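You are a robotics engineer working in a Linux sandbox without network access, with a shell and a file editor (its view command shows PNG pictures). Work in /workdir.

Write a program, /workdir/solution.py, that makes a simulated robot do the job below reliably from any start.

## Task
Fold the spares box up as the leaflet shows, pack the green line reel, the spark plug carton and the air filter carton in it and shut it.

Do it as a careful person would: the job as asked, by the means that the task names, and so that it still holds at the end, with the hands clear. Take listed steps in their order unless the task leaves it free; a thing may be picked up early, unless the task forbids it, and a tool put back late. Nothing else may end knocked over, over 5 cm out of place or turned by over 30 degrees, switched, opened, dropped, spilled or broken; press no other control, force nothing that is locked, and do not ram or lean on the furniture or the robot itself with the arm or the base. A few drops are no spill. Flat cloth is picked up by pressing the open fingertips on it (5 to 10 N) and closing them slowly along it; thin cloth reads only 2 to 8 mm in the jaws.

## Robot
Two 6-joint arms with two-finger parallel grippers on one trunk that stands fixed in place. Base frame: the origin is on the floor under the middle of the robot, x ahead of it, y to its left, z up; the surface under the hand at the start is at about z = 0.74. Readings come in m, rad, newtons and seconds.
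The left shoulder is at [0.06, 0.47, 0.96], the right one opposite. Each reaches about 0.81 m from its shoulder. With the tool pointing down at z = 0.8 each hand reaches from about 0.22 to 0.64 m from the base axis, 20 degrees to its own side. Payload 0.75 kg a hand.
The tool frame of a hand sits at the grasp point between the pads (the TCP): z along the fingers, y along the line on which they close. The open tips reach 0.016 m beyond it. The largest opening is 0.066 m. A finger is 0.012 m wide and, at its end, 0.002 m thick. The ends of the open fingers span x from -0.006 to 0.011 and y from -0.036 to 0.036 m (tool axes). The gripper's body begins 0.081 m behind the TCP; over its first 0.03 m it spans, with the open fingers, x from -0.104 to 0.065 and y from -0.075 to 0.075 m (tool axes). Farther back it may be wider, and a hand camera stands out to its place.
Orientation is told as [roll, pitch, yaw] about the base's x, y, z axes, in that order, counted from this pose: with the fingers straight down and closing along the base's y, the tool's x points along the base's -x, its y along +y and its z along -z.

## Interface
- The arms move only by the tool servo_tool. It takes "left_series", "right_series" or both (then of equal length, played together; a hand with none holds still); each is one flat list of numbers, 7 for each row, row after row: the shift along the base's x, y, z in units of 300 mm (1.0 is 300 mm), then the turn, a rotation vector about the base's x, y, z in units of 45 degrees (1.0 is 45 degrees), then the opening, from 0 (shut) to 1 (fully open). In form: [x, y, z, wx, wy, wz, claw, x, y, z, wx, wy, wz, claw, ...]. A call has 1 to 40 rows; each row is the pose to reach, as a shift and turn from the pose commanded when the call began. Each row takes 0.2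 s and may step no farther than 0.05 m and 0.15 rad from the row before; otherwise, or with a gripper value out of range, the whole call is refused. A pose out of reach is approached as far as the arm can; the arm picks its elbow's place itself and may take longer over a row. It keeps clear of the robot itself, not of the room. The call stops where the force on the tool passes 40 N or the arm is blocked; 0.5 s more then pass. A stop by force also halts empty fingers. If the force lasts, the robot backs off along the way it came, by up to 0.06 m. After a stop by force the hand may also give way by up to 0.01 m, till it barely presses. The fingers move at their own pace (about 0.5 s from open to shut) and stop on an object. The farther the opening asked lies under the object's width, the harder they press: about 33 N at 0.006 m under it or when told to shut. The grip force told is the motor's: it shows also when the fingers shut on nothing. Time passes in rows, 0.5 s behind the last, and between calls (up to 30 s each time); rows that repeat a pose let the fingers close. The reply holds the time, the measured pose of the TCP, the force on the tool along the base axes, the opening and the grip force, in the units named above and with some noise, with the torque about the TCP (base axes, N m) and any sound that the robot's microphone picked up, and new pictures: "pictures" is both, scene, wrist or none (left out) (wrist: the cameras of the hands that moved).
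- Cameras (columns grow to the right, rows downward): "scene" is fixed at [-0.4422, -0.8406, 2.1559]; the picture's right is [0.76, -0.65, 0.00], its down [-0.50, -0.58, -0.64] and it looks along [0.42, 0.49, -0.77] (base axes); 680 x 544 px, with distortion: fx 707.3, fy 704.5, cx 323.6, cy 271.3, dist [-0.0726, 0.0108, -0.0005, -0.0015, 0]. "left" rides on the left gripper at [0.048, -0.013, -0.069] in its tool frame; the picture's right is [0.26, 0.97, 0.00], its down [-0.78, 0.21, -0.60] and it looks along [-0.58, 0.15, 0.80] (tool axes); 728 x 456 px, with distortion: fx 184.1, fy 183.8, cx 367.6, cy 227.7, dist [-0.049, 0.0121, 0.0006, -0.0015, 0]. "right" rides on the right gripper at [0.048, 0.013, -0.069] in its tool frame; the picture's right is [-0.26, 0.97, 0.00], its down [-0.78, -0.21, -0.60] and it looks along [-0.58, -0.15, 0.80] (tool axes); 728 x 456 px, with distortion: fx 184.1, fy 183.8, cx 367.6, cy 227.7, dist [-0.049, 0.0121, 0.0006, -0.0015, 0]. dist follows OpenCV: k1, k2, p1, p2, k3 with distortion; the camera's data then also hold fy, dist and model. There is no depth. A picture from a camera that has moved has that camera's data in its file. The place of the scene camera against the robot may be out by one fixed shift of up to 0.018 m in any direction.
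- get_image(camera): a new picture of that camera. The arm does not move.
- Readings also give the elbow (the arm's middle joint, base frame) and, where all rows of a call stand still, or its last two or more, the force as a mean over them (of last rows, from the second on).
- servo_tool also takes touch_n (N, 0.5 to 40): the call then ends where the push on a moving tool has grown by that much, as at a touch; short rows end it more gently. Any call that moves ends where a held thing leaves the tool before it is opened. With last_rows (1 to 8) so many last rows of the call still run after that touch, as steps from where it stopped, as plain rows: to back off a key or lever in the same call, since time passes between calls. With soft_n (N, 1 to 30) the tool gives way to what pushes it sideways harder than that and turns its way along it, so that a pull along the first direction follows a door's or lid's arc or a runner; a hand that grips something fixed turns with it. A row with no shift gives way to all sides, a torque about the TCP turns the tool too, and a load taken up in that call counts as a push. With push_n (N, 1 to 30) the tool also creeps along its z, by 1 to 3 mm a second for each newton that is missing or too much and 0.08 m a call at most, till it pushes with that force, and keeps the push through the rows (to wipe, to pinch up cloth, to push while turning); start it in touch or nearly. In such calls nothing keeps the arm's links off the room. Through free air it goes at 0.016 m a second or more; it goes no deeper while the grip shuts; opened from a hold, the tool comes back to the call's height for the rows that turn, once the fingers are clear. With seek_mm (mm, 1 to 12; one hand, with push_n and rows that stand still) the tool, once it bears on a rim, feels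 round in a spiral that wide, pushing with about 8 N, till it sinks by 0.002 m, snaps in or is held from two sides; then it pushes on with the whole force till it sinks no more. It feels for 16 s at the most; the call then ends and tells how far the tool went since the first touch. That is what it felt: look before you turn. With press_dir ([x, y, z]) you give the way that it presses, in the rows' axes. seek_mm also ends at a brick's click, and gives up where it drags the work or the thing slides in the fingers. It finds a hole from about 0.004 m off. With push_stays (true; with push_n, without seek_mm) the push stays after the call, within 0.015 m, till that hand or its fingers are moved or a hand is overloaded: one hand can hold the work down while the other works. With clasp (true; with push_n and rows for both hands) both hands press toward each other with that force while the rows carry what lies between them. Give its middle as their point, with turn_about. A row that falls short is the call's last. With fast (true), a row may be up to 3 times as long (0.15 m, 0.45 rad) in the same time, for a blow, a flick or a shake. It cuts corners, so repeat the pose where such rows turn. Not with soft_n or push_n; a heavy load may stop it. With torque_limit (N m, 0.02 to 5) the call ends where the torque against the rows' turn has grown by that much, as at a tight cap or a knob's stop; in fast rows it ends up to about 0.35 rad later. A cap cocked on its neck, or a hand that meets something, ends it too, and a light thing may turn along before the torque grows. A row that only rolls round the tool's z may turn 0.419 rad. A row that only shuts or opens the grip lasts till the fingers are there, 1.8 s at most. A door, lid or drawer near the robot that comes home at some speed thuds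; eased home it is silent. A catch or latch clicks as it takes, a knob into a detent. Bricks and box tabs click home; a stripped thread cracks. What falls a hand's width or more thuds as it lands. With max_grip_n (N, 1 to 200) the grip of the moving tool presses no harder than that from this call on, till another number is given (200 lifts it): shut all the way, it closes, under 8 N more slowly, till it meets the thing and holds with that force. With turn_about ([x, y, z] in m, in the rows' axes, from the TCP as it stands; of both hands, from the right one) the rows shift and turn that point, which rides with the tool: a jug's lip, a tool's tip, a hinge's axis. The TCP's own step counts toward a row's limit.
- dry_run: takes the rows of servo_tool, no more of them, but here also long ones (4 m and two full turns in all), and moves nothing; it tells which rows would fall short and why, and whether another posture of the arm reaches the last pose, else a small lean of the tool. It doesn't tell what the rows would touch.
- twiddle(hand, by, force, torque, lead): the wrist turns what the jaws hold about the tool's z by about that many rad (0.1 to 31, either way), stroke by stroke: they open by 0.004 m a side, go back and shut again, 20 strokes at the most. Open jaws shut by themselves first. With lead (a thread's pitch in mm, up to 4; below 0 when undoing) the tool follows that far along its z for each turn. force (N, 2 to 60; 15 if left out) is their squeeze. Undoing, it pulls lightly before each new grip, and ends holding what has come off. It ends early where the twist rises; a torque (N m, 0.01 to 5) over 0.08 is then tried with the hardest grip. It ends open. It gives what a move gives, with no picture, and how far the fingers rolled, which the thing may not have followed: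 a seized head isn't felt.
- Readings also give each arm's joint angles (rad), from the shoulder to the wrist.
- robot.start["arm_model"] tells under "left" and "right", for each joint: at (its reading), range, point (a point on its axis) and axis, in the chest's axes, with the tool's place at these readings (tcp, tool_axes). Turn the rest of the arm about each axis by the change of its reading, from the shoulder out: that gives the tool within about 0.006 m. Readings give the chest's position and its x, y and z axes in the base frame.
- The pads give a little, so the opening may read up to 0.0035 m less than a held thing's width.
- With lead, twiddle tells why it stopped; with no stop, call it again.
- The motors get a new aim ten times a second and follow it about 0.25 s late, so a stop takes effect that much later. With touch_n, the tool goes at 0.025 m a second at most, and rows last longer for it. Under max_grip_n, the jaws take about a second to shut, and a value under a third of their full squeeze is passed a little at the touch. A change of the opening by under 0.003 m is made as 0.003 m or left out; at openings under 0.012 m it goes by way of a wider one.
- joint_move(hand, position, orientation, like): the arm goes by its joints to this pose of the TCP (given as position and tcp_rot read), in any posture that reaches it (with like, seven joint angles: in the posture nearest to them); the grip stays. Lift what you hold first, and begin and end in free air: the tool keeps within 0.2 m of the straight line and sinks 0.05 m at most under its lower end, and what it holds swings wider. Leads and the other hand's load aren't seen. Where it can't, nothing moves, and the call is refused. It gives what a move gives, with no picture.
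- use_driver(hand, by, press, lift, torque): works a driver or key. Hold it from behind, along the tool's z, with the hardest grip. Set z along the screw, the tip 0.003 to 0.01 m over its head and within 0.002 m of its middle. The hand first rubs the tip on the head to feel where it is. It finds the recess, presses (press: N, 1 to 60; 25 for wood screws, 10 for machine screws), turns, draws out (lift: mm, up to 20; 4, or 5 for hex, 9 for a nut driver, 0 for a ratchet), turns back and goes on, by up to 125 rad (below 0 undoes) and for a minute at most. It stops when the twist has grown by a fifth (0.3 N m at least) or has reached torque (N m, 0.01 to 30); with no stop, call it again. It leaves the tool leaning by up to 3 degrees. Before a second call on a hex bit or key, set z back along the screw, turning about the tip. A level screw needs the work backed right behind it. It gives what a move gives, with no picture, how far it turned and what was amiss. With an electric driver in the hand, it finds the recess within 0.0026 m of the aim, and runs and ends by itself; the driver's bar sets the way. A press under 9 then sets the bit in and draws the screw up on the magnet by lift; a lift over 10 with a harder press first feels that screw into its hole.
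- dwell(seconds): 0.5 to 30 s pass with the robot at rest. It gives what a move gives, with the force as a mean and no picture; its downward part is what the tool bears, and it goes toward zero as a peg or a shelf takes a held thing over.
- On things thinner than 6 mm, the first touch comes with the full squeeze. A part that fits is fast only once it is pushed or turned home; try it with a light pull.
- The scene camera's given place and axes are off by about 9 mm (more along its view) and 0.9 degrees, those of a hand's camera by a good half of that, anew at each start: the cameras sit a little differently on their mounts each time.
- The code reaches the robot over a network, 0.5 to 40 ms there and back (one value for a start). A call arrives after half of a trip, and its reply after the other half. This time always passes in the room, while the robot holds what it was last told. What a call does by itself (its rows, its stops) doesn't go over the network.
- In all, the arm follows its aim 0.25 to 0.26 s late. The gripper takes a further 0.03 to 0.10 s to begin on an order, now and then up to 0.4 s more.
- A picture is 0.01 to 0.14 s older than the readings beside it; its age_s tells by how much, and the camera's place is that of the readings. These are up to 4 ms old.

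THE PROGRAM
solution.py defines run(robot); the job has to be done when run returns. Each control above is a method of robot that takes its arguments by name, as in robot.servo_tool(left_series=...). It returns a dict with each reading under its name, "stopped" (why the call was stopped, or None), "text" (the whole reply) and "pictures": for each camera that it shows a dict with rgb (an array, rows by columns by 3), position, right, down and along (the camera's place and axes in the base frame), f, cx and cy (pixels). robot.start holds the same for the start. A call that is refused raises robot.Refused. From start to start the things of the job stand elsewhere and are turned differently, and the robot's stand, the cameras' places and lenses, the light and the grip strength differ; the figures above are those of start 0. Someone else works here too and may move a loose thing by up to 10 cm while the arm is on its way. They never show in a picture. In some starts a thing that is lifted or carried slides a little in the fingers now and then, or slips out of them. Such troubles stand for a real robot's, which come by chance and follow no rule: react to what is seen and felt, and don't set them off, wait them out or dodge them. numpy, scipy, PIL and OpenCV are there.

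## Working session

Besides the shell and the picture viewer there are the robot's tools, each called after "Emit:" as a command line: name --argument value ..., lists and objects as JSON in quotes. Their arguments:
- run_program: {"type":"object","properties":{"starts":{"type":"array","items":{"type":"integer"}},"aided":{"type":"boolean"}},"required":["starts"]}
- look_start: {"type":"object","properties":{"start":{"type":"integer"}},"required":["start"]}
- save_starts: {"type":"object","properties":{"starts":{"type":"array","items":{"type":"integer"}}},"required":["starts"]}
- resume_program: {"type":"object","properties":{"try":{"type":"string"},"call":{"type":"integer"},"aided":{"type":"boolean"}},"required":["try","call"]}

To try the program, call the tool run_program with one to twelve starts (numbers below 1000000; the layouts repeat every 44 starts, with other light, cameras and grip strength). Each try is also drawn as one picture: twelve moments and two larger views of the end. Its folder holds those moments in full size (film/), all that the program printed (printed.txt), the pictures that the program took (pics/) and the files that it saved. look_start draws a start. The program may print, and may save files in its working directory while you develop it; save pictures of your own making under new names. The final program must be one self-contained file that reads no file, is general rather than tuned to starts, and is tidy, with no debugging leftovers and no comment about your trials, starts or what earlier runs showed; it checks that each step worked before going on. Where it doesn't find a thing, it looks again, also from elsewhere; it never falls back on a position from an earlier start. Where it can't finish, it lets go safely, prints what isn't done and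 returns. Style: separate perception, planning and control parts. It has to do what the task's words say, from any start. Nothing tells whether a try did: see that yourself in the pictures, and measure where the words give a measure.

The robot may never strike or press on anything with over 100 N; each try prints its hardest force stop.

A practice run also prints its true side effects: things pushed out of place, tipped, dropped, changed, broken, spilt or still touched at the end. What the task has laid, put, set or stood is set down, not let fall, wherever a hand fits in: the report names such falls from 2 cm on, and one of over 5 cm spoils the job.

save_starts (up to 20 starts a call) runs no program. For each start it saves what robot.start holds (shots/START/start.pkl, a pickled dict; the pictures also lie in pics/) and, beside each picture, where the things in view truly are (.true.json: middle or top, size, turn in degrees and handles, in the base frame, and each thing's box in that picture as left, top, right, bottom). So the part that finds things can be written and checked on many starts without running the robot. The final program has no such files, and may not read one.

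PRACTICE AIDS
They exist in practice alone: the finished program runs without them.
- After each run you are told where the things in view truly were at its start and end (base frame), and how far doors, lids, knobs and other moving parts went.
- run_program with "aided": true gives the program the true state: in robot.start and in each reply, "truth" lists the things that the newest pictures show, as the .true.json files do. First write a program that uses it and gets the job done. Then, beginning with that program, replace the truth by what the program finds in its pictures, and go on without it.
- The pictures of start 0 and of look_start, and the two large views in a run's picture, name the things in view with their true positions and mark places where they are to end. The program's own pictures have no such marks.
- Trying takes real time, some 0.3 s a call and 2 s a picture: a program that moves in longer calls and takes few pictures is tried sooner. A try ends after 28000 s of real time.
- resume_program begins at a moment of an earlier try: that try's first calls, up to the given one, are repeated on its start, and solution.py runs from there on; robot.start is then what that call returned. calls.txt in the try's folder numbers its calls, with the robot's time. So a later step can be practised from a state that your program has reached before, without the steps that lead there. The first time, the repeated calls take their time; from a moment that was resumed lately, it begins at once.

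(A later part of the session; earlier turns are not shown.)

```bash
cd /workdir && cat dev/aid.py build.sh ed.py; grep -h '^[0-9]' /tmp/mockA.txt /tmp/mockB.txt | cut -c1-330 | sort -n
```

```text
# ---- development layer (never part of the final program)
import pickle, time, traceback, os, re
np.set_printoptions(precision=1, suppress=True, linewidth=200)
ALIAS={}
class D:
    t=0; n=0; ang={}; things={}; task=''; looks=[]; snaps={}; log=None; fresh=set(); rig=None; pics=0
def dlog(*a):
    print('%4d %6.1f'%(D.n,D.t),*a,file=D.log,flush=True)
def say(*a):
    dlog(*a); print(D.n,*a)
def tname(n):
    n=n[11:]; w='far ' if n.startswith('left') else 'near ' if n.startswith('right') else ''
    if w: n=n.split(' ',1)[1]
    return w+{'front wall':'front','wall top':'top','inner wall':'inner','back wall':'back','lid flap':'flap','lid wing':'wing'}.get(n,n)
def short(n): return ''.join(w[0] for w in n.split()).upper() if ' ' in n else n
class Proxy:
    def __init__(s,r): s.r=r; s.Refused=r.Refused; s.start=r.start
    def __getattr__(s,m):
        def f(**a):
            try: r=getattr(s.r,m)(**a)
            except s.Refused as e: D.n+=1; dlog(m,'REFUSED',str(e)[:300]); raise
            D.n+=1; D.t=r.get('t',D.t); D.fresh=set(); was=dict(D.ang)
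            for x in r.get('truth') or []:
                D.things[x['name']]=x
                if 'now' in x: D.ang[tname(x['name'])]=x['now']; D.fresh.add(tname(x['name']))
            src='>'.join('%s:%d'%(f.name,f.lineno) for f in traceback.extract_stack()[:-1] if f.name not in('f','call','<lambda>','run','<module>','wrapped','move','carry_out','fold') and 'solution' in f.filename)
            if m=='get_image': D.raw=r['pictures'][a['camera']]; D.pics+=1
            else:
                hs=[h for h in HANDS if h+'_series' in a or a.get('hand')==h]
                dlog(m[:5],src[-36:],*['%s n%d w%.1f F%s'%(h[0],len(a.get(h+'_series',[]))//7,r[h+'_width']*1000,np.round(r[h+'_contact_force']))+(' tip%s'%np.round(apply(inverse(D.rig.belief.box)@D.rig.arms[h].kinematics.forward(np.array(r[h+'_joint angles'])[Kinematics.USED]+D.rig.belief.joint_error(h)),TIP)*1000) if D.rig else '') for h in hs],r.get('heard') or '',' '.join('%s=%.0f'%(short(k),v) for k,v in D.ang.items() if abs(v-was.get(k,0))>.7))
                if r['stopped']: say('STOP',src[-40:],r['stopped'][:100])
                if r.get('heard'): say('heard',r['heard'])
                for l in r['text'].split('\n'):
                    if 'out of reach' in l: say('REACH',src[-40:],l[:200])
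                if PEEK and re.search(PEEK,src):
                    before=dict(D.ang); fresh=set()
                    for c in PEEKCAM or hs[-1:] or ['right']:
                        p=s.get_image(camera=c)['pictures'][c]['rgb'][...,::-1]; cv2.imwrite('peek%03d_%s.jpg'%(D.n,c),p if c=='scene' else p[::-1,::-1]); fresh|=D.fresh
                    dlog('   peek',true_box(),' '.join('%s=%.0f'%(short(k),D.ang[k]) for k in CREASES if k in fresh and abs(D.ang[k]-before.get(k,0))>.7))
            return r
        return f
def true_box():
    x=D.things.get('spares box'); return None if x is None else (*x['centre'][:2],(x['yaw']+360)%360-180,x['tilt'])
_picture=Rig.picture
def picture(s,hand):
    v=_picture(s,hand); p=dict(D.raw); p['rgb']=cv2.imencode('.png',np.ascontiguousarray(p['rgb']))[1]
    v.rec=dict(n=D.n,hand=hand,q=v.q,pic=p,ang=dict(D.ang),fresh=set(D.fresh),box=true_box(),things={k:x for k,x in D.things.items() if k in SIZES},task=D.task,
               belief=(s.belief.mean.copy(),s.belief.cov.copy()),arms={h:(a.q,a.width) for h,a in s.arms.items()})
    D.looks.append(('pic',v.rec)); return v
Rig.picture=picture
_track=track_box
def track_box(belief,views,table,outcomes=(),*more,**kw):
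    rec=dict(ns=[v.rec['n'] for v in views],prior=(belief.mean.copy(),belief.cov.copy()),outcomes=list(outcomes),task=D.task,more=(more,kw)); D.looks.append(('look',rec))
    fresh=set().union(*[v.rec['fresh'] for v in views])
    if outcomes and not set(outcomes[0])<=fresh:
        n=D.n; D.rig.robot.get_image(camera='scene'); fresh|=D.fresh
    rec['ang']=dict(D.ang); rec['fresh']=fresh; rec['box']=true_box()
    try: b=_track(belief,views,table,outcomes,*more,**kw)
    except Trouble:
        say('LOST',true_box(),belief.place,' '.join('%s %.0f/%.0f'%(short(k),belief.angles[k],D.ang[k]) for k in fresh if abs(belief.angles[k]-D.ang[k])>4))
        if not CHEAT: raise
        b=belief.copy(); b.expect_angles({k:D.ang[k] for k in fresh},1); T=true_box(); b.expect_place((*T[:2],np.radians(T[2])))
        for v in views: b.fit(v)
    rec['post']=(b.mean.copy(),b.cov.copy()); T=true_box()
    if T:
        e=np.r_[(b.place[:2]-T[:2])*1000,(np.degrees(b.place[2])-T[2]+180)%360-180]
        bad={k for k in fresh if abs(b.angles[k]-D.ang[k])>(6 if not outcomes or k not in outcomes[0] else 4)}
        dlog('look',''.join(v.camera.hand[0] for v in views),T,'err',e,' '.join('%s %.0f/%.0f'%(short(k),b.angles[k],D.ang[k]) for k in CREASES if k in fresh and(abs(b.angles[k]-D.ang[k])>2.5 or outcomes and k in outcomes[0])))
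        if bad or np.abs(e[:2]).max()>20 or abs(e[2])>5: say('off',np.round(e),' '.join('%s %.0f/%.0f'%(short(k),b.angles[k],D.ang[k]) for k in bad))
        if CHEAT and bad: b.expect_angles({k:D.ang[k] for k in bad},1)
    return b
_drag=Job.drag
def drag(s,place):
    _drag(s,place); say('drag to %.3f %.3f %.0f'%(*place[:2],np.degrees(place[2])),'err',np.round((s.rig.belief.place-place)*(1000,1000,57.3)))
Job.drag=drag
def snapshot(job):
    r=job.rig
    return pickle.dumps(dict(n=D.n,t=D.t,start=D.start,ang=D.ang,things=D.things,arms={h:{k:v for k,v in a.__dict__.items() if k!='kinematics'} for h,a in r.arms.items()},
        cams={h:(c.mount,c.table_tint) for h,c in r.cameras.items()},belief=(r.belief.mean,r.belief.cov),table=r.table and r.table.__dict__,clicks=r.clicks,holder=r.holder,
        job={k:v for k,v in job.__dict__.items() if k not in('rig','room','folds')}))
def restore(job,S):
    r=job.rig; D.n,D.t,D.ang,D.things=S['n'],S['t'],S['ang'],S['things']; r.clicks=S['clicks']; r.holder=S.get('holder'); job.__dict__.update(S['job'])
    for h in HANDS: r.arms[h].__dict__.update(S['arms'][h]); r.cameras[h].mount,r.cameras[h].table_tint=S['cams'][h]
    r.belief.mean,r.belief.cov=S['belief']; r.table=TableMap.__new__(TableMap); r.table.__dict__.update(S['table']); job.room=Room(r.table,{h:a.kinematics for h,a in r.arms.items()})
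def run(robot):
    D.log=open('dev.txt','w'); robot=Proxy(robot); S=None; D.looks=[]; D.snaps={}; D.n=0; D.ang={}; D.things={}
    if RESUME:
        snaps={k:pickle.loads(v) for k,v in pickle.load(open('/workdir/runs/%s/snaps.pkl'%RESUME,'rb')).items()}; t=robot.start.get('t')
        first=min(snaps,key=lambda k:abs(snaps[k]['t']-t)) if t is not None else FIRST; S=snaps[first]; print('resumed',first,S['t'],t); robot.start=S['start']
    D.start={k:v for k,v in robot.start.items() if k!='pictures'}; D.start['pictures']={h:{k:v for k,v in p.items() if k!='rgb'} for h,p in robot.start['pictures'].items()}
    job=Job(robot); D.rig=job.rig
    if S: restore(job,S)
    def wrap(name,action):
        def wrapped(tries):
            D.task=name; D.snaps[name,tries]=snapshot(job); dlog('==',name,tries); n,t=D.n,D.t; before=dict(D.ang)
            if STOP and STOP in name: raise SystemExit
            try: action(tries)
            except Trouble as e:
                say('TROUBLE',name,tries,e,'>'.join('%s:%d'%(f.name,f.lineno) for f in traceback.extract_tb(e.__traceback__)[2:])[-60:])
                if HALT: raise SystemExit
                raise
            finally:
                T=true_box()
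                say('%s@%d %ds'%(name.replace('folding the ','').replace('packing the ','')[:14],n,D.t-t),'%.3f %.3f %.0f'%T[:3] if T else '',' '.join('%s=%.0f'%(short(k),v) for k,v in D.ang.items() if abs(v-before.get(k,0))>2.5))
        return name,wrapped
    tasks=[wrap(*t) for t in job.tasks()]
    if S: tasks=tasks[[n for n,_ in tasks].index(ALIAS.get(first[0],first[0])):]
    try: job.carry_out(tasks)
    except SystemExit: pass
    finally:
        D.snaps['end',0]=snapshot(job); pickle.dump(D.snaps,open('snaps.pkl','wb')); pickle.dump(D.looks,open('looks.pkl','wb'))
        say('END t=%d pics=%d'%(D.t,D.pics))
#!/bin/bash
# ./build.sh final | ./build.sh [NAME=value ...]
cd /workdir; cat p/[1-9]*.py > solution.py
if [ "$1" != final ]; then cat dev/aid.py >> solution.py; echo "RESUME=None; FIRST=None; CHEAT=False; HALT=False; STOP=None; PEEK=None; PEEKCAM=None" >> solution.py; for a in "$@"; do if [ -f "$a" ]; then cat "$a"; else echo "$a"; fi >> solution.py; done; fi
python3 -m py_compile solution.py
P='p/3_planning.py'; C='p/4_control.py'; J='p/5_job.py'; M='p/1_models.py'; V='p/2_perception.py'; A='dev/aid.py'
def sub(f,a,b):
    s=open(f).read(); assert s.count(a)==1,(f,a,s.count(a)); open(f,'w').write(s.replace(a,b))
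def span(f,a,b,new):
    s=open(f).read(); i=s.index(a); j=s.index(b,i+1); open(f,'w').write(s[:i]+new+s[j:])
0 cpu 32 sim 688 s pics 101 calls 321 plug(0.38 0.29) line(0.29 0.29) filter(0.34 0.37) drag(far side 0.335 -0.070 -2) drag(near side 0.375 0.050 6) drag(far back ear 0.325 -0.000 12) filter(0.29 0.02) line(0.30 -0.03) plug(0.36 0.00)
1 cpu 33 sim 690 s pics 101 calls 321 plug(0.38 0.21) filter(0.46 0.21) line(0.29 0.21) drag(far side 0.320 -0.100 0) drag(near side 0.360 -0.040 12) drag(far wing 0.330 0.020 14) filter(0.30 0.03) line(0.31 -0.01) plug(0.37 0.02)
2 cpu 59 sim 665 s pics 97 calls 311 filter(0.39 0.26) plug(0.48 0.25) line(0.30 0.25) drag(far side 0.390 -0.060 0) drag(far front ear 0.345 0.010 6) filter(0.31 0.03) line(0.32 -0.02) plug(0.38 0.01)
3 cpu 55 sim 663 s pics 97 calls 311 filter(0.38 0.25) line(0.29 0.25) plug(0.38 0.34) drag(far side 0.380 -0.070 6) drag(far front ear 0.345 0.010 6) filter(0.31 0.03) line(0.32 -0.02) plug(0.38 0.01)
4 cpu 41 sim 699 s pics 105 calls 331 plug(0.38 0.25) line(0.29 0.25) filter(0.38 0.34) drag(far side 0.325 -0.100 0) drag(near side 0.380 -0.080 0) drag(far front ear 0.350 0.010 -2) drag(near wing 0.335 0.030 14) filter(0.30 0.04) line(0.31 -0.00) plug(0.37 0.03)
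5 cpu 39 sim 666 s pics 97 calls 311 line(0.34 0.25) plug(0.43 0.25) filter(0.38 0.33) drag(far side 0.380 -0.070 6) drag(far front ear 0.345 0.010 6) filter(0.31 0.03) line(0.32 -0.02) plug(0.38 0.01)
6 cpu 35 sim 669 s pics 97 calls 311 plug(0.38 0.25) line(0.29 0.25) filter(0.47 0.25) drag(far side 0.360 -0.070 12) drag(far front ear 0.345 0.010 6) filter(0.31 0.03) line(0.32 -0.02) plug(0.38 0.01)
7 cpu 36 sim 681 s pics 101 calls 321 line(0.38 0.24) filter(0.47 0.24) plug(0.38 0.33) drag(far side 0.385 -0.080 4) drag(far front ear 0.355 -0.000 2) drag(near wing 0.355 0.030 10) filter(0.32 0.05) line(0.33 -0.00) plug(0.39 0.03)
8 cpu 37 sim 684 s pics 101 calls 322 filter(0.41 0.26) line(0.32 0.24) plug(0.38 0.34) drag(far side 0.380 -0.100 4) drag(far front ear 0.365 -0.000 0) drag(near wing 0.360 0.030 10) filter(0.33 0.05) line(0.34 -0.00) plug(0.40 0.03)
9 cpu 37 sim 684 s pics 101 calls 321 plug(0.38 0.22) filter(0.47 0.22) line(0.29 0.22) drag(far side 0.330 -0.100 0) drag(near side 0.365 -0.030 12) drag(far wing 0.365 0.030 4) filter(0.33 0.05) line(0.34 0.00) plug(0.40 0.03)
10 cpu 40 sim 701 s pics 105 calls 331 line(0.38 0.24) plug(0.29 0.24) filter(0.36 0.33) drag(far side 0.315 -0.100 6) drag(near side 0.365 -0.100 4) drag(far front ear 0.340 -0.000 -2) drag(near wing 0.325 0.010 14) filter(0.29 0.02) line(0.30 -0.02) plug(0.36 0.01)
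11 cpu 34 sim 682 s pics 101 calls 321 plug(0.38 0.32) filter(0.32 0.38) line(0.26 0.32) drag(near side 0.375 0.080 0) drag(front 0.335 0.010 0) drag(near wing 0.350 0.030 8) filter(0.32 0.05) line(0.32 -0.00) plug(0.39 0.03)
12 cpu 38 sim 664 s pics 97 calls 311 plug(0.38 0.25) line(0.29 0.25) filter(0.47 0.25) drag(far side 0.365 -0.100 14) drag(far front ear 0.345 0.010 6) filter(0.31 0.03) line(0.32 -0.02) plug(0.38 0.01)
13 cpu 40 sim 665 s pics 97 calls 311 line(0.38 0.25) filter(0.47 0.25) plug(0.29 0.25) drag(far side 0.370 -0.100 6) drag(far front ear 0.345 0.010 6) filter(0.31 0.03) line(0.32 -0.02) plug(0.38 0.01)
14 cpu 9 sim 27 s pics 6 calls 16 line(0.38 0.23) filter(NO)
15 cpu 55 sim 678 s pics 108 calls 341 line(0.38 0.28) plug(0.47 0.28) filter(0.38 0.37) drag(far side 0.410 -0.090 0) drag(near side 0.415 -0.030 8) drag(far front ear 0.390 0.040 8) drag(far back ear 0.400 -0.080 8) drag(far wing 0.390 0.040 8) drag(back 0.400 -0.100 0) filter(0.37 -0.08) line(NO) line(0.38 0.28) line(NO) line
16 cpu 38 sim 690 s pics 101 calls 321 line(0.38 0.22) filter(0.47 0.22) plug(0.29 0.22) drag(far side 0.340 -0.100 0) drag(near side 0.365 -0.030 12) drag(far wing 0.325 0.010 14) filter(0.29 0.02) line(0.30 -0.02) plug(0.36 0.01)
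17 cpu 10 sim 54 s pics 10 calls 28 plug(0.38 0.32) filter(0.44 0.32) line(NO)
18 cpu 35 sim 666 s pics 97 calls 311 plug(0.38 0.25) line(0.29 0.25) filter(0.47 0.25) drag(far side 0.380 -0.080 -2) drag(far front ear 0.345 0.010 6) filter(0.31 0.03) line(0.32 -0.02) plug(0.38 0.01)
19 cpu 37 sim 670 s pics 97 calls 311 filter(0.38 0.25) plug(0.38 0.34) line(0.29 0.25) drag(far side 0.370 -0.090 8) drag(far front ear 0.345 0.010 6) filter(0.31 0.03) line(0.32 -0.02) plug(0.38 0.01)
20 cpu 37 sim 677 s pics 97 calls 312 filter(0.38 0.25) plug(0.29 0.25) line(0.45 0.25) drag(far side 0.375 -0.090 6) drag(far front ear 0.345 0.010 6) filter(0.31 0.03) line(0.32 -0.02) plug(0.38 0.01)
21 cpu 35 sim 666 s pics 97 calls 311 line(0.38 0.25) filter(0.47 0.25) plug(0.38 0.34) drag(far side 0.380 -0.080 6) drag(far front ear 0.345 0.010 6) filter(0.31 0.03) line(0.32 -0.02) plug(0.38 0.01)
22 cpu 35 sim 694 s pics 101 calls 321 plug(0.38 0.26) filter(0.32 0.32) line(0.26 0.26) drag(far side 0.330 -0.100 0) drag(near side 0.385 0.020 0) drag(far back ear 0.325 -0.000 14) filter(0.29 0.01) line(0.30 -0.03) plug(0.36 0.00)
23 cpu 52 sim 691 s pics 104 calls 332 plug(0.38 0.28) line(0.47 0.28) filter(0.55 0.28) drag(far side 0.425 -0.080 -2) drag(near side 0.425 0.040 8) drag(far back ear 0.405 -0.080 8) drag(far wing 0.420 0.060 0) drag(back 0.405 -0.100 0) filter(0.38 -0.08) line(NO) line(0.47 0.28) line(NO) line(0.47 0.28) line(NO) line(0.47 0.2
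24 cpu 35 sim 671 s pics 97 calls 311 plug(0.38 0.25) line(0.29 0.25) filter(0.47 0.25) drag(far side 0.390 -0.060 0) drag(far front ear 0.345 0.010 6) filter(0.31 0.03) line(0.32 -0.02) plug(0.38 0.01)
25 cpu 34 sim 675 s pics 101 calls 321 plug(0.38 0.24) filter(0.47 0.24) line(0.29 0.24) drag(far side 0.400 -0.040 -6) drag(far front ear 0.360 -0.000 2) drag(near wing 0.355 0.030 10) filter(0.32 0.05) line(0.33 -0.00) plug(0.39 0.03)/workdir/p/3_planning.py:423: RuntimeWarning: invalid value encountered in arcsin
27 cpu 31 sim 665 s pics 97 calls 311 plug(0.38 0.22) filter(0.47 0.22) line(0.29 0.22) drag(near side 0.365 -0.030 12) drag(far wing 0.345 0.030 12) filter(0.31 0.05) line(0.32 -0.00) plug(0.38 0.03)
29 cpu 33 sim 688 s pics 101 calls 321 line(0.38 0.26) plug(0.29 0.26) filter(0.34 0.33) drag(far side 0.335 -0.100 0) drag(near side 0.385 0.020 0) drag(far back ear 0.325 -0.000 14) filter(0.29 0.01) line(0.30 -0.03) plug(0.36 0.00)
31 cpu 8 sim 44 s pics 10 calls 28 line(0.38 0.25) plug(0.47 0.25) filter(NO)
```

```bash
cd /workdir && grep -v '^.\{12\}servo\|^.\{12\}joint\|^.\{12\}dwell' runs/076_start4/dev.txt | cut -c1-170 | head -120
```

```text
   0    0.0 == finding the box and the spares 0
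  10    7.0 finding the bo@0 7s 0.344 -0.099 13 
  10    7.0 == making room for the box 0
  14   20.6 look lr (0.344, -0.099, 13.0, 0) err [ 8.  -1.6 -1.7] 
  34   45.0 look lr (0.344, -0.099, 13.0, 0) err [ 8.5 -2.3 -1.6] 
  54   66.8 look lr (0.344, -0.099, 13.0, 0) err [ 8.6 -2.8 -1.5] 
  76  101.7 look lr (0.344, -0.099, 13.0, 0) err [ 8.7 -3.1 -1.5] 
  76  101.7 making room fo@10 94s 0.344 -0.099 13 
  76  101.7 == folding the far side 0
  78  104.6 look l (0.344, -0.099, 13.0, 0) err [ 8.7 -4.  -1.3] 
  80  106.1 look r (0.344, -0.099, 13.0, 0) err [ 8.2 -4.  -1.3] 
  92  118.4 look lr (0.332, -0.099, 6.0, 0) err [ 8.2 -3.5 -0.8] 
  92  118.4 drag to 0.330 -0.100 0 err [10. -2.  5.]
  94  123.7 look l (0.332, -0.099, 6.0, 0) err [ 8.6 -3.7 -0.9] 
 100  133.0 look r (0.332, -0.099, 6.0, 0) err [ 4.6 -2.7 -1.2] 
 109  145.8 look r (0.333, -0.099, 6.0, 0) err [ 5.3 -4.3 -1. ] FS 28/25
 120  170.4 look lr (0.333, -0.097, 6.0, 0) err [ 8.1 -3.8 -0.8] FFE -5/-5 FBE -4/-5
 120  170.4 far side@76 68s 0.333 -0.097 6 FFE=-5 FS=83 FBE=-5
 120  170.4 == folding the near side 0
 122  175.5 look l (0.333, -0.097, 6.0, 0) err [ 8.7 -4.  -0.8] 
 124  177.1 look r (0.333, -0.097, 6.0, 0) err [ 7.8 -3.7 -0.8] 
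 136  189.5 look lr (0.371, 0.003, 3.0, 0) err [ 9.  -3.3 -1.2] 
 136  189.5 drag to 0.380 0.010 0 err [  0. -10.   2.]
 138  193.9 look l (0.371, 0.003, 3.0, 0) err [ 9.8 -4.4 -1.3] 
 144  203.9 look r (0.371, 0.003, 3.0, 0) err [ 6.4 -3.7 -1.5] 
 153  216.4 look r (0.37, 0.004, 3.0, 0) err [ 7.3 -2.9 -1.4] NS 42/43
 164  240.5 look lr (0.37, 0.005, 3.0, 0) err [ 9.5 -5.  -1.4] NFE -11/-11 NBE -11/-11
 164  240.5 near side@120 70s 0.370 0.005 3 NFE=-11 NS=84 NBE=-11
 164  240.5 == folding the far front ear 0
 166  246.1 look r (0.37, 0.005, 3.0, 0) err [ 8.4 -5.2 -1.4] 
 172  254.7 look l (0.37, 0.005, 3.0, 0) err [ 8.8 -4.9 -1.3] 
 184  280.4 look lr (0.37, 0.005, 2.0, 0) err [ 9.  -3.7 -0.5] FFE 87/86
 184  280.4 far front ear@164 39s 0.370 0.005 2 FFE=86
 184  280.4 == folding the near front ear 0
 186  285.7 look r (0.37, 0.005, 2.0, 0) err [ 8.  -4.  -0.5] 
 192  295.2 look l (0.372, 0.008, 2.0, 0) err [ 9.2 -6.3 -0.6] 
 204  320.3 look lr (0.37, 0.01, 2.0, 0) err [ 8.7 -4.  -1. ] NFE 87/87
 204  320.3 near front ear@184 39s 0.370 0.010 2 NFE=87
 204  320.3 == folding the front 0
 206  325.5 look r (0.37, 0.01, 2.0, 0) err [ 8.3 -4.1 -1. ] 
 212  332.4 look l (0.371, 0.012, 2.0, 0) err [ 8.9 -4.3 -1.5] 
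 220  344.3 look l (0.371, 0.011, 2.0, 0) err [ 9.  -6.1 -1.3] front 9/6 top 3/9 inner 11/11
 220  344.3 off [ 9. -6. -1.] top 3/9
 222  346.5 look l (0.371, 0.011, 2.0, 0) err [ 9.1 -6.6 -1.2] front 9/6 top 4/9
 229  362.4 look r (0.373, 0.007, -1.0, 0) err [ 3.9 -2.1  1.1] top 60/152 inner 119/-9 FS 85/66 FFE 87/166 NS 85/66 NFE 85/166
 229  362.4 off [ 4. -2.  1.] FS 85/66 NFE 85/166 inner 119/-9 top 60/152 FFE 87/166 NS 85/66
 242  379.3 look lr (0.368, 0.013, 0.0, 0) err [ 4.7 -6.2  0.5] front 82/68 top 41/153 inner 72/8 FFE 87/155 NFE 84/156
 242  379.3 off [ 5. -6.  1.] inner 72/8 NFE 84/156 top 41/153 FFE 87/155 front 82/68
 242  379.3 TROUBLE folding the front 0 the front sprang back fold:1686>check:1692
 242  379.3 front@204 59s 0.368 0.013 0 inner=8 top=153 front=68 FFE=155 NFE=156 NS=66 FS=66
 246  383.2 == folding the front 1
 250  384.6 look lr (0.368, 0.013, 0.0, 0) err [ 7.1 -5.4 -0.1] front 80/68 top 40/153 inner 72/8 FFE 87/155 NFE 84/156
 250  384.6 off [ 7. -5. -0.] inner 72/8 NFE 84/156 top 40/153 FFE 87/155 front 80/68
 252  389.9 look r (0.368, 0.013, 0.0, 0) err [ 7.4 -5.6 -0.2] front 79/68 top 40/153 inner 72/8 FS 85/66 FFE 87/155 NS 71/66 NFE 83/156
 252  389.9 off [ 7. -6. -0.] FS 85/66 NFE 83/156 inner 72/8 top 40/153 FFE 87/155 front 79/68
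 258  396.9 look l (0.368, 0.012, 0.0, 0) err [10.6 -0.1 -0.7] front 78/67 top 40/153 inner 72/8 FS 85/66 FFE 87/155 NS 71/66 NFE 83/156
 258  396.9 off [11. -0. -1.] FS 85/66 NFE 83/156 inner 72/8 top 40/153 FFE 87/155 front 78/67
 264  408.1 TROUBLE folding the front 1 the front wall is not pinched double fold:1684>roll_front:1748
 264  408.1 front@246 24s 0.368 0.012 0 inner=-2 top=98 front=84 FFE=150 NFE=144 NS=92 FS=92
 265  408.9 STOP withdraw:1509>lift:1437 stopped in row 1 (left hand): the force on the tool passed its limit at 53 N (the readings are from 
 271  419.0 == folding the front 2
 275  420.5 look lr (0.367, 0.0, -1.0, 0) err [16.3 -0.9 -1.5] front 59/54 top 22/89 inner 70/0 FFE 87/98 NFE 83/98
 275  420.5 off [16. -1. -2.] inner 70/0 NFE 83/98 top 22/89 FFE 87/98 front 59/54
 277  426.4 look l (0.367, 0.0, -1.0, 0) err [16.2 -3.2 -1.4] front 58/54 top 23/89 inner 68/0 FFE 87/98 NS 79/85 NFE 83/98
 277  426.4 off [16. -3. -1.] inner 68/0 NFE 83/98 FFE 87/98 top 23/89
 279  427.9 look r (0.367, 0.0, -1.0, 0) err [15.2 -3.  -1.3] front 58/54 top 23/89 inner 68/0 FFE 87/98 NS 79/85 NFE 83/98
 279  427.9 off [15. -3. -1.] NFE 83/98 inner 68/0 FFE 87/98 top 23/89
 290  440.0 look lr (0.333, 0.009, 1.0, 0) err [14.4 -0.2 -1.3] front 58/53 top 24/89 inner 67/0 FFE 87/98 NFE 82/98
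 290  440.0 off [14. -0. -1.] inner 67/0 NFE 82/98 top 24/89 FFE 87/98
 290  440.0 drag to 0.345 0.010 6 err [ 2. -1. -6.]
 292  444.5 look r (0.333, 0.009, 1.0, 0) err [12.3 -1.  -1.4] front 58/53 top 24/89 inner 66/0 FFE 87/98 NS 81/84 NFE 82/98
 292  444.5 off [12. -1. -1.] NFE 82/98 inner 66/0 FFE 87/98 top 24/89
 298  451.4 look l (0.333, 0.009, 1.0, 0) err [ 8.1 -5.  -0.8] front 56/53 top 25/89 inner 67/0 FFE 87/98 NS 81/84 NFE 82/98
 298  451.4 off [ 8. -5. -1.] NFE 82/98 inner 67/0 FFE 87/98 top 25/89
 304  462.6 TROUBLE folding the front 2 the front wall is not pinched double fold:1684>roll_front:1748
 304  462.6 front@271 43s 0.333 -0.007 0 inner=19 front=74 FFE=121 NFE=123 NS=92 FS=92
 311  473.7 == folding the front 3
 315  475.1 look lr (0.327, -0.003, 0.0, 0) err [ 9.5 -4.1 -0.5] front 55/54 top 43/89 inner 72/4 FFE 87/98 NFE 82/98
 315  475.1 off [ 9. -4. -1.] inner 72/4 NFE 82/98 top 43/89 FFE 87/98
 317  480.2 look r (0.327, -0.003, 0.0, 0) err [ 8.7 -4.2 -0.6] top 43/89 inner 72/4 FFE 87/98 NFE 82/98
 317  480.2 off [ 9. -4. -1.] NFE 82/98 inner 72/4 FFE 87/98 top 43/89
 323  487.2 look l (0.327, -0.003, 0.0, 0) err [ 8.  -7.3 -0.7] top 43/89 inner 72/4 FFE 87/98 NFE 82/98
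 323  487.2 off [ 8. -7. -1.] NFE 82/98 inner 72/4 FFE 87/98 top 43/89
 329  498.4 TROUBLE folding the front 3 the front wall is not pinched double fold:1684>roll_front:1748
 329  498.4 front@311 24s 0.326 -0.020 -1 inner=18 front=75 FFE=121 NFE=121 NS=92 FS=92
 336  509.5 END t=509 pics=70
```

```bash
cd /workdir && for s in 4 14 2; do echo "#### $s"; awk '/== folding the front 0/{f=1} f{print} /front@/{if(f)exit}' runs/076_start$s/dev.txt | cut -c1-200 | grep -v ' off '; done
```

```text
#### 4
 204  320.3 == folding the front 0
 205  325.5 servo arrive:1453 r n15 w59.7 F[-3. -4.  0.] tip[ -2. -49.  81.]  
 206  325.5 look r (0.37, 0.01, 2.0, 0) err [ 8.3 -4.1 -1. ] 
 207  326.8 servo press:1420 r n3 w59.7 F[-1. -2.  2.] tip[ -2. -53.  12.]  
 208  328.0 servo press:1421 r n3 w59.7 F[-2. -3.  4.] tip[  1. -49.   5.]  
 209  329.6 servo press:1424 r n5 w59.4 F[ 0. -0. 13.] tip[  1. -48.   4.]  
 210  331.1 servo press:1424 r n5 w59.5 F[ 3.  3. 24.] tip[  0. -49.   3.]  
 211  332.4 servo ll_front:1740>flick:1697>arrive:1453 l n4 w65.9 F[ 1. -1.  1.] tip[ -1. 131.  72.]  
 212  332.4 look l (0.371, 0.012, 2.0, 0) err [ 8.9 -4.3 -1.5] 
 213  333.5 servo ll_front:1740>flick:1704>settle:1394 l n2 w65.9 F[ 0. -1.  2.] tip[ -3. 138.  16.]  
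 214  334.2 servo ll_front:1740>flick:1704>settle:1400 l n1 w65.9 F[-2.  3.  2.] tip[ -0. 138.  16.]  
 215  335.6 servo roll_front:1740>flick:1705 l n4 w66.0 F[-3.  4.  8.] tip[  3. 136.   7.]  
 216  338.1 servo roll_front:1740>flick:1707 l n10 w66.0 F[ 0. 14. -0.] tip[  2. 131.   7.] r n10 w59.4 F[ 2. -8. 16.] tip[ -1. -51.   4.]  
 217  341.9 servo roll_front:1740>flick:1710 l n16 w66.0 F[-3.  8.  3.] tip[-7. 91. 52.]  inner=28 top=26 front=22
 218  343.6 servo roll_front:1740>flick:1711 l n6 w65.9 F[ 0.  0. -2.] tip[  1. 135.  69.] r n6 w59.2 F[ 3.  5. 21.] tip[ -1. -51.   5.]  inner=11 top=9 front=6
 219  344.3 servo ll_front:1740>flick:1713>arrive:1453 l n1 w65.9 F[ 0. -0. -3.] tip[  1. 134.  70.]  
 220  344.3 look l (0.371, 0.011, 2.0, 0) err [ 9.  -6.1 -1.3] front 9/6 top 3/9 inner 11/11
 221  346.5 servo roll_front:1741>arrive:1453 l n6 w0.0 F[-4.  2.  1.] tip[ 40. 173.  55.]  
 222  346.5 look l (0.371, 0.011, 2.0, 0) err [ 9.1 -6.6 -1.2] front 9/6 top 4/9
 223  347.6 servo roll_front:1743>settle:1394 l n2 w0.0 F[-3.  2.  1.] tip[ 39. 166.   4.]  
 224  354.2 servo roll_front:1744 l n30 w26.7 F[-0.  0. 14.] tip[45. 54. 37.]  inner=14 top=87 front=107 FFE=168 NFE=168 NS=66 FS=66
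 225  357.4 servo roll_front:1746 l n13 w6.7 F[-8.  9. 26.] tip[46. 64. 38.]  inner=-21 top=162 front=90 FFE=166 NFE=166
 226  358.3 servo roll_front:1747>set_fingers:1405 l n2 w8.7 F[-5.  8. 26.] tip[46. 63. 38.]  inner=-9 top=153
 227  360.4 servo roll_front:1750>let_go:1429 r n8 w59.7 F[-0. -0. -2.] tip[ -1. -52.  92.]  
 228  362.4 servo roll_front:1751>arrive:1453 r n7 w51.1 F[-3. -6. -0.] tip[-58.  66.  83.]  
 229  362.4 look r (0.373, 0.007, -1.0, 0) err [ 3.9 -2.1  1.1] top 60/152 inner 119/-9 FS 85/66 FFE 87/166 NS 85/66 NFE 85/166
 230  363.3 servo roll_front:1752>settle:1394 r n1 w0.0 F[1. 2. 2.] tip[-53.  67.  56.]  
 231  364.0 servo roll_front:1752>settle:1400 r n1 w0.0 F[ 3.  6. -1.] tip[-55.  66.  53.]  
 232  364.7 servo roll_front:1752>settle:1400 r n1 w0.0 F[ 3.  7. -2.] tip[-56.  65.  52.]  
 233  366.9 servo roll_front:1755 r n8 w0.0 F[1. 1. 2.] tip[-60.  57.  32.]  
 234  368.4 servo roll_front:1758 r n5 w0.0 F[ 0.  1. -2.] tip[-57.  65.  89.]  
 235  373.4 servo roll_front:1759>rest:1447 r n21 w66.0 F[ 3.  2. -0.] tip[ -11. -223.  173.]  
 236  374.7 servo roll_front:1760>set_fingers:1405 l n3 w30.0 F[ 1. -0.  5.] tip[43. 70. 12.]  inner=8 top=153 front=69 FFE=155 NFE=156
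 237  376.2 servo roll_front:1761>lift:1437 l n5 w29.8 F[-1. -0. -2.] tip[36. 75. 66.]  
 238  376.9 joint roll_front:1761>lift:1439>jump:1414 l n0 w29.8 F[-1.  1. -2.] tip[36. 75. 67.]  
 239  378.4 servo rest:1447 l n5 w65.8 F[ 4. -2.  0.] tip[ -9. 169. 166.]  NBE=-10
 240  379.3 servo rest:1447 r n1 w66.0 F[-0.  0. -1.] tip[ -12. -223.  173.]  
 242  379.3 look lr (0.368, 0.013, 0.0, 0) err [ 4.7 -6.2  0.5] front 82/68 top 41/153 inner 72/8 FFE 87/155 NFE 84/156
 242  379.3 TROUBLE folding the front 0 the front sprang back fold:1686>check:1692
 242  379.3 front@204 59s 0.368 0.013 0 inner=8 top=153 front=68 FFE=155 NFE=156 NS=66 FS=66
#### 14
 233  366.1 == folding the front 0
 234  371.8 servo arrive:1453 r n14 w60.1 F[-4. -3.  2.] tip[ -2. -49.  81.]  
 235  371.8 look r (0.424, 0.035, 10.0, 0) err [ 1.3  0.6 -0.2] 
 236  373.2 servo press:1420 r n3 w60.1 F[0. 0. 1.] tip[  1. -50.  15.]  
 237  374.3 servo press:1421 r n3 w60.1 F[-0. -0.  1.] tip[  3. -49.   7.]  
 238  376.0 servo press:1424 r n5 w59.4 F[ 2.  4. 11.] tip[  3. -49.   6.]  
 239  377.6 servo press:1424 r n5 w59.6 F[ 4.  5. 25.] tip[  2. -49.   4.]  
 240  379.1 servo ll_front:1740>flick:1697>arrive:1453 l n5 w65.6 F[1. 0. 1.] tip[ -0. 131.  72.]  
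 241  379.1 look l (0.424, 0.035, 10.0, 0) err [ 0.7  0.8 -0.7] 
 242  380.3 servo ll_front:1740>flick:1704>settle:1394 l n2 w65.6 F[ 0. -0.  1.] tip[ -0. 138.  19.]  
 243  381.0 servo ll_front:1740>flick:1704>settle:1400 l n1 w65.6 F[-3.  2.  2.] tip[  1. 137.  16.]  
 244  381.7 servo ll_front:1740>flick:1704>settle:1400 l n1 w65.6 F[ 3. -2. -2.] tip[  1. 137.  16.]  
 245  383.1 servo roll_front:1740>flick:1705 l n4 w66.0 F[-6.  5. 10.] tip[ -0. 137.   6.]  
 246  385.6 servo roll_front:1740>flick:1707 l n10 w66.0 F[-4. 15.  0.] tip[ -1. 132.   6.] r n10 w59.4 F[ 6. -5. 15.] tip[  3. -51.   5.]  
 247  389.4 servo roll_front:1740>flick:1710 l n16 w66.0 F[-1.  8.  3.] tip[-1. 91. 54.]  inner=71 top=15 front=1
 248  391.2 servo roll_front:1740>flick:1711 l n6 w65.6 F[-0.  1. -2.] tip[ -0. 133.  69.] r n6 w59.4 F[ 4.  6. 16.] tip[  2. -51.   5.]  inner=33 top=2
 249  391.9 servo ll_front:1740>flick:1713>arrive:1453 l n1 w65.6 F[-1.  1. -2.] tip[  0. 133.  70.]  
 250  391.9 look l (0.423, 0.033, 9.0, 0) err [ 4.5 -1.8  0.5] front 6/1 top 5/2 inner 20/33
 251  394.4 servo roll_front:1741>arrive:1453 l n7 w0.0 F[-4.  0.  1.] tip[ 42. 171.  57.]  
 252  394.4 look l (0.423, 0.033, 10.0, 0) err [ 4.  -2.  -0.4] front 6/1 top 5/2 inner 20/33
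 253  395.6 servo roll_front:1743>settle:1394 l n2 w0.0 F[-4.  1.  2.] tip[ 40. 162.   7.]  
 254  396.3 servo roll_front:1743>settle:1400 l n1 w0.0 F[ 4. -2. -2.] tip[ 41. 163.   6.]  
 255  397.1 servo roll_front:1743>settle:1400 l n1 w0.0 F[ 5. -0. -3.] tip[ 39. 165.   5.]  
 256  404.5 servo roll_front:1744 l n29 w22.9 F[-1.  0.  2.] tip[43. 59. 28.]  inner=122 NFE=90 NS=85 top=21 front=90 FFE=90 FS=85
 256  404.5 STOP roll_front:1744 stopped in row 29 (left hand): the held thing left the tool; the commanded pose is now the measured 
 256  404.5 TROUBLE folding the front 0 stopped in row 29 (left hand): the held thing left the tool; the commanded pose is now the measured one fold:1684>roll_front:1744>move:1377>call:1340
 256  404.5 front@233 38s 0.425 0.029 8 inner=122 top=21 front=90 FFE=90 FS=85
#### 2
 227  369.4 == folding the front 0
 228  374.6 servo arrive:1453 r n14 w61.6 F[-4. -3.  1.] tip[  1. -51.  79.]  
 229  374.6 look r (0.391, 0.004, 10.0, 0) err [ 5.7 -3.3 -0.8] 
 230  376.1 servo press:1420 r n3 w61.6 F[-2. -2.  2.] tip[ -1. -51.   9.]  
 231  377.3 servo press:1421 r n3 w61.6 F[-4. -4.  3.] tip[  2. -48.   6.]  
 232  378.8 servo press:1424 r n5 w61.2 F[ 6.  4. 12.] tip[  1. -47.   6.]  
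 233  380.4 servo press:1424 r n5 w60.8 F[ 6.  4. 20.] tip[  2. -48.   6.]  
 234  381.7 servo ll_front:1740>flick:1697>arrive:1453 l n4 w65.9 F[ 0. -0.  1.] tip[ -0. 132.  71.]  
 235  381.7 look l (0.391, 0.004, 10.0, 0) err [ 4.6 -1.8 -1.4] 
 236  383.0 servo ll_front:1740>flick:1704>settle:1394 l n2 w65.9 F[-0. -1.  2.] tip[  2. 139.  20.]  
 237  383.7 servo ll_front:1740>flick:1704>settle:1400 l n1 w65.9 F[-3.  2.  1.] tip[ -0. 136.  17.]  
 238  384.5 servo ll_front:1740>flick:1704>settle:1400 l n1 w65.9 F[ 3. -4. -3.] tip[ -0. 137.  16.]  
 239  385.8 servo roll_front:1740>flick:1705 l n4 w65.9 F[-12.  12.  20.] tip[ -2. 139.   6.]  
 240  388.4 servo roll_front:1740>flick:1707 l n10 w65.9 F[-2. 14. -0.] tip[ -0. 130.   8.] r n10 w61.2 F[ 5. -5. 14.] tip[  1. -50.   6.]  
 241  392.4 servo roll_front:1740>flick:1710 l n17 w65.9 F[-2.  7.  2.] tip[-4. 87. 56.]  inner=73 top=16 front=2
 242  394.2 servo roll_front:1740>flick:1711 l n6 w65.9 F[-0.  1. -3.] tip[  0. 133.  70.] r n6 w60.8 F[ 2.  4. 13.] tip[ -2. -52.   6.]  inner=34 top=3 front=0
 243  394.9 servo ll_front:1740>flick:1713>arrive:1453 l n1 w65.9 F[-0.  0. -2.] tip[ -1. 132.  70.]  
 244  394.9 look l (0.387, -0.001, 10.0, 0) err [ 8.3 -4.8 -0.6] front 5/0 top 5/3 inner 23/34
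 245  397.4 servo roll_front:1741>arrive:1453 l n7 w0.0 F[-5.  2.  0.] tip[ 41. 169.  58.]  
 246  397.4 look l (0.387, -0.001, 10.0, 0) err [ 8.  -5.4 -0.6] front 5/0 top 6/3 inner 23/34
 247  398.6 servo roll_front:1743>settle:1394 l n2 w0.0 F[-5.  5.  4.] tip[ 42. 163.  11.]  inner=32 top=1
 248  399.3 servo roll_front:1743>settle:1400 l n1 w0.0 F[-0.  2.  4.] tip[ 42. 165.   7.]  inner=27
 249  400.1 servo roll_front:1743>settle:1400 l n1 w0.0 F[ 5. -0. -2.] tip[ 43. 164.   7.]  
 250  406.6 servo roll_front:1744 l n29 w28.1 F[-4.  5. 17.] tip[37. 53. 34.]  inner=109 top=18 NFE=90 front=89 FFE=90 FS=82
 251  409.9 servo roll_front:1746 l n13 w15.1 F[-2.  1. 18.] tip[37. 57. 28.]  inner=117 top=45 NS=86 FS=86
 252  411.3 servo roll_front:1747>set_fingers:1405 l n2 w9.7 F[ 3. -1. 10.] tip[35. 60. 17.]  inner=121 top=56 front=91 NS=88 FS=88
 253  413.5 servo roll_front:1750>let_go:1429 r n8 w61.6 F[-0. -1. -3.] tip[ -2. -49.  93.]  inner=119 top=60
 254  415.2 servo roll_front:1751>arrive:1453 r n6 w50.4 F[-3. -6.  1.] tip[-59.  66.  84.]  
 255  415.2 look r (0.391, -0.007, 7.0, 0) err [1.7 0.5 1.6] front 93/90 FS 82/88 FFE 87/90 NS 91/88 NFE 86/90
 256  416.8 servo roll_front:1752>settle:1394 r n1 w0.0 F[-0. -1.  1.] tip[-55.  65.  56.]  
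 257  417.5 servo roll_front:1752>settle:1400 r n1 w0.0 F[-2. -4. -2.] tip[-56.  66.  57.]  
 258  418.3 servo roll_front:1752>settle:1400 r n1 w0.0 F[-1. -1. -1.] tip[-55.  66.  58.]  
 259  420.4 servo roll_front:1755 r n8 w0.0 F[-3. -4. 13.] tip[-55.  63.  49.]  inner=117 top=62
 260  422.2 servo roll_front:1755 r n6 w0.0 F[-0.  1. 19.] tip[-55.  63.  49.]  inner=111 top=69
 261  423.9 servo roll_front:1755 r n6 w0.0 F[-1.  2. 25.] tip[-55.  63.  47.] click, click inner=99 top=81
 261  423.9 heard click, click
 262  425.9 servo roll_front:1758 r n7 w0.0 F[ 1.  0. -2.] tip[-56.  64.  89.]  
 263  430.6 servo roll_front:1759>rest:1447 r n20 w65.9 F[ 4.  3. -0.] tip[ -41. -216.  173.]  
 264  431.9 servo roll_front:1760>set_fingers:1405 l n3 w29.9 F[ 1. -0.  1.] tip[33. 67.  7.]  top=80
 265  433.5 servo roll_front:1761>lift:1437 l n5 w29.9 F[-1. -0. -2.] tip[28. 73. 65.]  
 266  434.2 joint roll_front:1761>lift:1439>jump:1414 l n0 w29.9 F[ 2. -2. -1.] tip[27. 71. 65.]  
 267  435.8 servo rest:1447 l n5 w65.9 F[ 5. -3. -0.] tip[ 14. 168. 167.]  
 268  436.6 servo rest:1447 r n1 w65.9 F[4. 2. 0.] tip[ -42. -217.  173.]  
 270  436.6 look lr (0.39, -0.004, 8.0, 0) err [ 6.4 -4.6 -0.5] front 90/89 top 90/80 inner 90/99 FFE 87/90 NFE 85/90
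 270  436.6 front@227 67s 0.390 -0.004 8 inner=99 top=80 NFE=90 front=89 NS=89 FFE=90 FS=89
```

```bash
cd /workdir && for s in 20 2 14; do echo "#### $s"; grep -v '^.\{12\}servo\|^.\{12\}joint\|^.\{12\}dwell\|^.\{12\}look\|^.\{12\}==' runs/076_start$s/dev.txt | cut -c1-170 | head -50; done
```

```text
#### 20
  10    7.4 finding the bo@0 7s 0.385 -0.232 -22 
  73  103.3 making room fo@10 95s 0.385 -0.232 -22 
  80  113.7 STOP drag:1899>drag:1650 stopped in row 5 (right hand): the force on the tool passed its limit at 48 N (the readings are from
  80  113.7 TROUBLE folding the far side 0 stopped in row 5 (right hand): the force on the tool passed its limit at 48 N (the readings are from after the stop); the comma
  80  113.7 far side@73 10s 0.387 -0.232 -22 
  99  136.3 STOP drag:1899>drag:1650 stopped in row 3 (right hand): the force on the tool passed its limit at 53 N (the readings are from
  99  136.3 TROUBLE folding the far side 1 stopped in row 3 (right hand): the force on the tool passed its limit at 53 N (the readings are from after the stop); the comma
  99  136.3 far side@88 12s 0.388 -0.231 -21 
 119  161.4 STOP drag:1899>drag:1651 stopped in row 3 (right hand): the force on the tool passed its limit at 42 N (the readings are from
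 119  161.4 TROUBLE folding the far side 2 stopped in row 3 (right hand): the force on the tool passed its limit at 42 N (the readings are from after the stop); the comma
 119  161.4 far side@107 14s 0.389 -0.229 -20 
 138  183.9 STOP drag:1899>drag:1650 stopped in row 2 (right hand): the force on the tool passed its limit at 45 N (the readings are from
 138  183.9 TROUBLE folding the far side 3 stopped in row 2 (right hand): the force on the tool passed its limit at 45 N (the readings are from after the stop); the comma
 138  183.9 far side@127 12s 0.389 -0.233 -19 
 146  194.4 END t=194 pics=33
#### 2
  10    7.4 finding the bo@0 7s 0.462 -0.161 13 
 101  143.9 making room fo@10 136s 0.462 -0.161 13 
 115  162.6 drag to 0.390 -0.060 0 err [ 21. -28.   3.]
 144  216.7 far side@101 72s 0.405 -0.084 3 FS=81
 158  234.9 drag to 0.390 0.010 8 err [  9. -12.   0.]
 187  288.2 near side@144 71s 0.392 0.000 9 NFE=-9 NS=84 NBE=-9
 207  328.6 far front ear@187 40s 0.390 0.001 10 FFE=85
 227  369.4 near front ear@207 40s 0.391 0.004 10 NFE=86
 244  394.9 off [ 8. -5. -1.] front 5/0 inner 23/34
 246  397.4 off [ 8. -5. -1.] inner 23/34
 255  415.2 off [2. 1. 2.] FS 82/88
 261  423.9 heard click, click
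 270  436.6 off [ 6. -5. -0.] inner 90/99 top 90/80
 270  436.6 front@227 67s 0.390 -0.004 8 inner=99 top=80 NFE=90 front=89 NS=89 FFE=90 FS=89
 272  442.2 off [ 6. -4. -1.] inner 90/99 FS 83/89 top 90/80
 274  443.8 off [ 5. -4. -1.] inner 90/99 top 90/80
 286  457.7 off [ 7. -3. -1.] inner 90/99 top 90/80
 286  457.7 drag to 0.345 0.010 6 err [12. -1. -1.]
 288  463.2 off [ 7. -3. -1.] inner 90/99 top 89/80
 294  472.2 off [ 4. -3. -1.] inner 90/99 top 89/80
 307  499.3 off [ 5. -3. -0.] inner 90/99 top 90/80
 307  499.3 far back ear@270 62s 0.351 0.010 5 FS=92 FBE=93
 309  506.1 off [ 6. -4. -0.] inner 90/99 top 89/80
 315  515.7 off [ 6. -1. -1.] inner 90/99 top 89/80
 327  542.8 off [ 6. -5. -1.] inner 90/99 NBE 3/94 top 90/80
 327  542.8 TROUBLE folding the near back ear 0 the near back ear sprang back fold:1686>check:1692
 327  542.8 near back ear@307 43s 0.351 0.008 6 NBE=94
 335  549.3 off [ 7. -5. -1.] inner 90/99 NBE 4/94 top 90/80
 337  555.1 off [ 7. -4. -1.] inner 90/99 NBE 4/94 top 89/80
 343  564.9 off [ 7. -2. -1.] inner 90/99 NBE 4/94 top 89/80
 345  567.2 TROUBLE folding the near back ear 1 an ear is not between the fingers fold:1684>swing_ear:1730
 345  567.2 near back ear@331 19s 0.351 0.007 6 
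 356  582.6 off [ 7. -5. -1.] inner 90/99 NFE 83/90 NBE 3/94 top 90/80
 358  588.6 off [ 7. -5. -1.] inner 90/99 NFE 83/90 NBE 3/94 top 89/80
 364  598.2 off [ 6. -1. -1.] inner 90/99 NBE 3/94 top 89/80
 368  602.0 TROUBLE folding the near back ear 2 an ear is not between the fingers fold:1684>swing_ear:1730
 368  602.0 near back ear@352 21s 0.353 0.005 6 
 379  617.6 off [ 6. -4. -1.] inner 90/99 NFE 83/90 NBE 3/94 top 89/80
 381  623.2 off [ 6. -4. -1.] inner 90/99 NFE 83/90 NBE 3/94 top 88/80
 387  632.6 off [ 7. -1. -1.] inner 90/99 NBE 3/94 top 88/80
 391  636.8 TROUBLE folding the near back ear 3 an ear is not between the fingers fold:1684>swing_ear:1730
 391  636.8 near back ear@375 21s 0.353 0.004 6 
 398  650.5 END t=650 pics=85
#### 14
  10    8.6 finding the bo@0 8s 0.477 -0.182 11 
  74  105.4 making room fo@10 96s 0.477 -0.182 11 
  90  125.8 drag to 0.420 -0.070 -4 err [ 18. -32.   4.]
 105  142.0 drag to 0.420 -0.070 -4 err [ 3. -5.  1.]
 134  195.2 far side@74 89s 0.419 -0.067 -5 FS=82
 149  214.3 drag to 0.425 0.040 8 err [ 12. -11.  -1.]
 178  266.9 near side@134 71s 0.431 0.030 7 NFE=-8 NS=84 NBE=-8
 194  286.6 drag to 0.415 0.030 12 err [ 9. -1. -2.]
 213  325.2 far front ear@178 58s 0.423 0.030 10 FFE=86
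 233  366.1 near front ear@213 40s 0.424 0.035 10 NFE=87
 250  391.9 off [ 4. -2.  1.] front 6/1 inner 20/33
 252  394.4 off [ 4. -2. -0.] inner 20/33
 256  404.5 STOP roll_front:1744 stopped in row 29 (left hand): the held thing left the tool; the commanded pose is now the measured 
 256  404.5 TROUBLE folding the front 0 stopped in row 29 (left hand): the held thing left the tool; the commanded pose is now the measured one fold:1684>roll_front:1744>
 256  404.5 front@233 38s 0.425 0.029 8 inner=122 top=21 front=90 FFE=90 FS=85
 267  417.1 off [ 2. -7.  0.] front 39/48 top 17/6
 269  421.2 off [ 2. -7. -0.] front 39/48 top 17/6
 271  422.8 off [ 1. -5. -0.] front 40/48 top 16/6
 283  436.0 off [ 1.  2. -0.] top 16/6
 283  436.0 drag to 0.395 0.030 6 err [3. 5. 3.]
 285  440.3 off [ 1.  1. -0.] top 16/6
 291  447.1 off [ 3.  0. -0.] top 16/6
 306  472.7 heard click, click
 315  485.0 off [ 3. -1. -0.] inner 90/100 top 90/78
 315  485.0 front@263 69s 0.396 0.030 9 inner=100 NS=89 top=78 front=90 FFE=90 FS=89
 317  489.6 off [ 2. -0. -0.] inner 90/100 top 90/78
 319  491.2 off [ 2. -0. -0.] inner 90/100 top 90/78
 331  505.5 off [ 2. -1. -0.] inner 90/100 top 90/78
 331  505.5 drag to 0.400 -0.080 8 err [-3. -2.  2.]
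 333  510.9 off [ 2. -0. -0.] inner 90/100 top 90/78
 339  520.0 off [-0.  1.  0.] FFE 83/90 inner 90/100 top 90/78
 343  524.2 TROUBLE folding the far back ear 0 an ear is not between the fingers fold:1684>swing_ear:1730
 343  524.2 far back ear@315 39s 0.396 -0.082 9 
 354  539.9 off [2. 1. 1.] FFE 83/90 inner 90/101 top 90/78
 356  545.9 off [2. 0. 1.] FFE 83/90 inner 90/101 top 90/78
 362  555.1 off [1. 1. 0.] FFE 83/90 inner 90/101 top 90/78
 366  559.0 TROUBLE folding the far back ear 1 an ear is not between the fingers fold:1684>swing_ear:1730
 366  559.0 far back ear@350 21s 0.397 -0.084 9 
 377  575.6 off [ 2.  0. -0.] FFE 83/90 inner 90/101 top 90/78
 379  582.0 off [ 2.  0. -0.] FFE 83/90 inner 90/101 top 89/78 NFE 83/90
 385  591.1 off [2. 2. 0.] FFE 83/90 inner 90/101 top 90/78
 397  618.9 off [ 1.  1. -0.] FFE 83/90 inner 90/101 top 90/78
 397  618.9 far back ear@373 45s 0.396 -0.087 8 FS=92 FBE=93
 399  624.9 off [ 2. -0. -0.] FFE 83/90 inner 90/101 top 89/78
 405  633.8 off [1. 1. 0.] FFE 83/90 inner 90/101 top 89/78
 417  661.6 off [ 2. -1.  1.] inner 90/101 top 90/78 NBE 2/95
 417  661.6 TROUBLE folding the near back ear 0 the near back ear sprang back fold:1686>check:1692
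 417  661.6 near back ear@397 42s 0.393 -0.091 9 NBE=95
 425  668.2 off [ 2. -2.  1.] inner 90/101 NFE 83/90 top 90/78
 425  668.2 near back ear@421 1s 0.393 -0.091 9 
```

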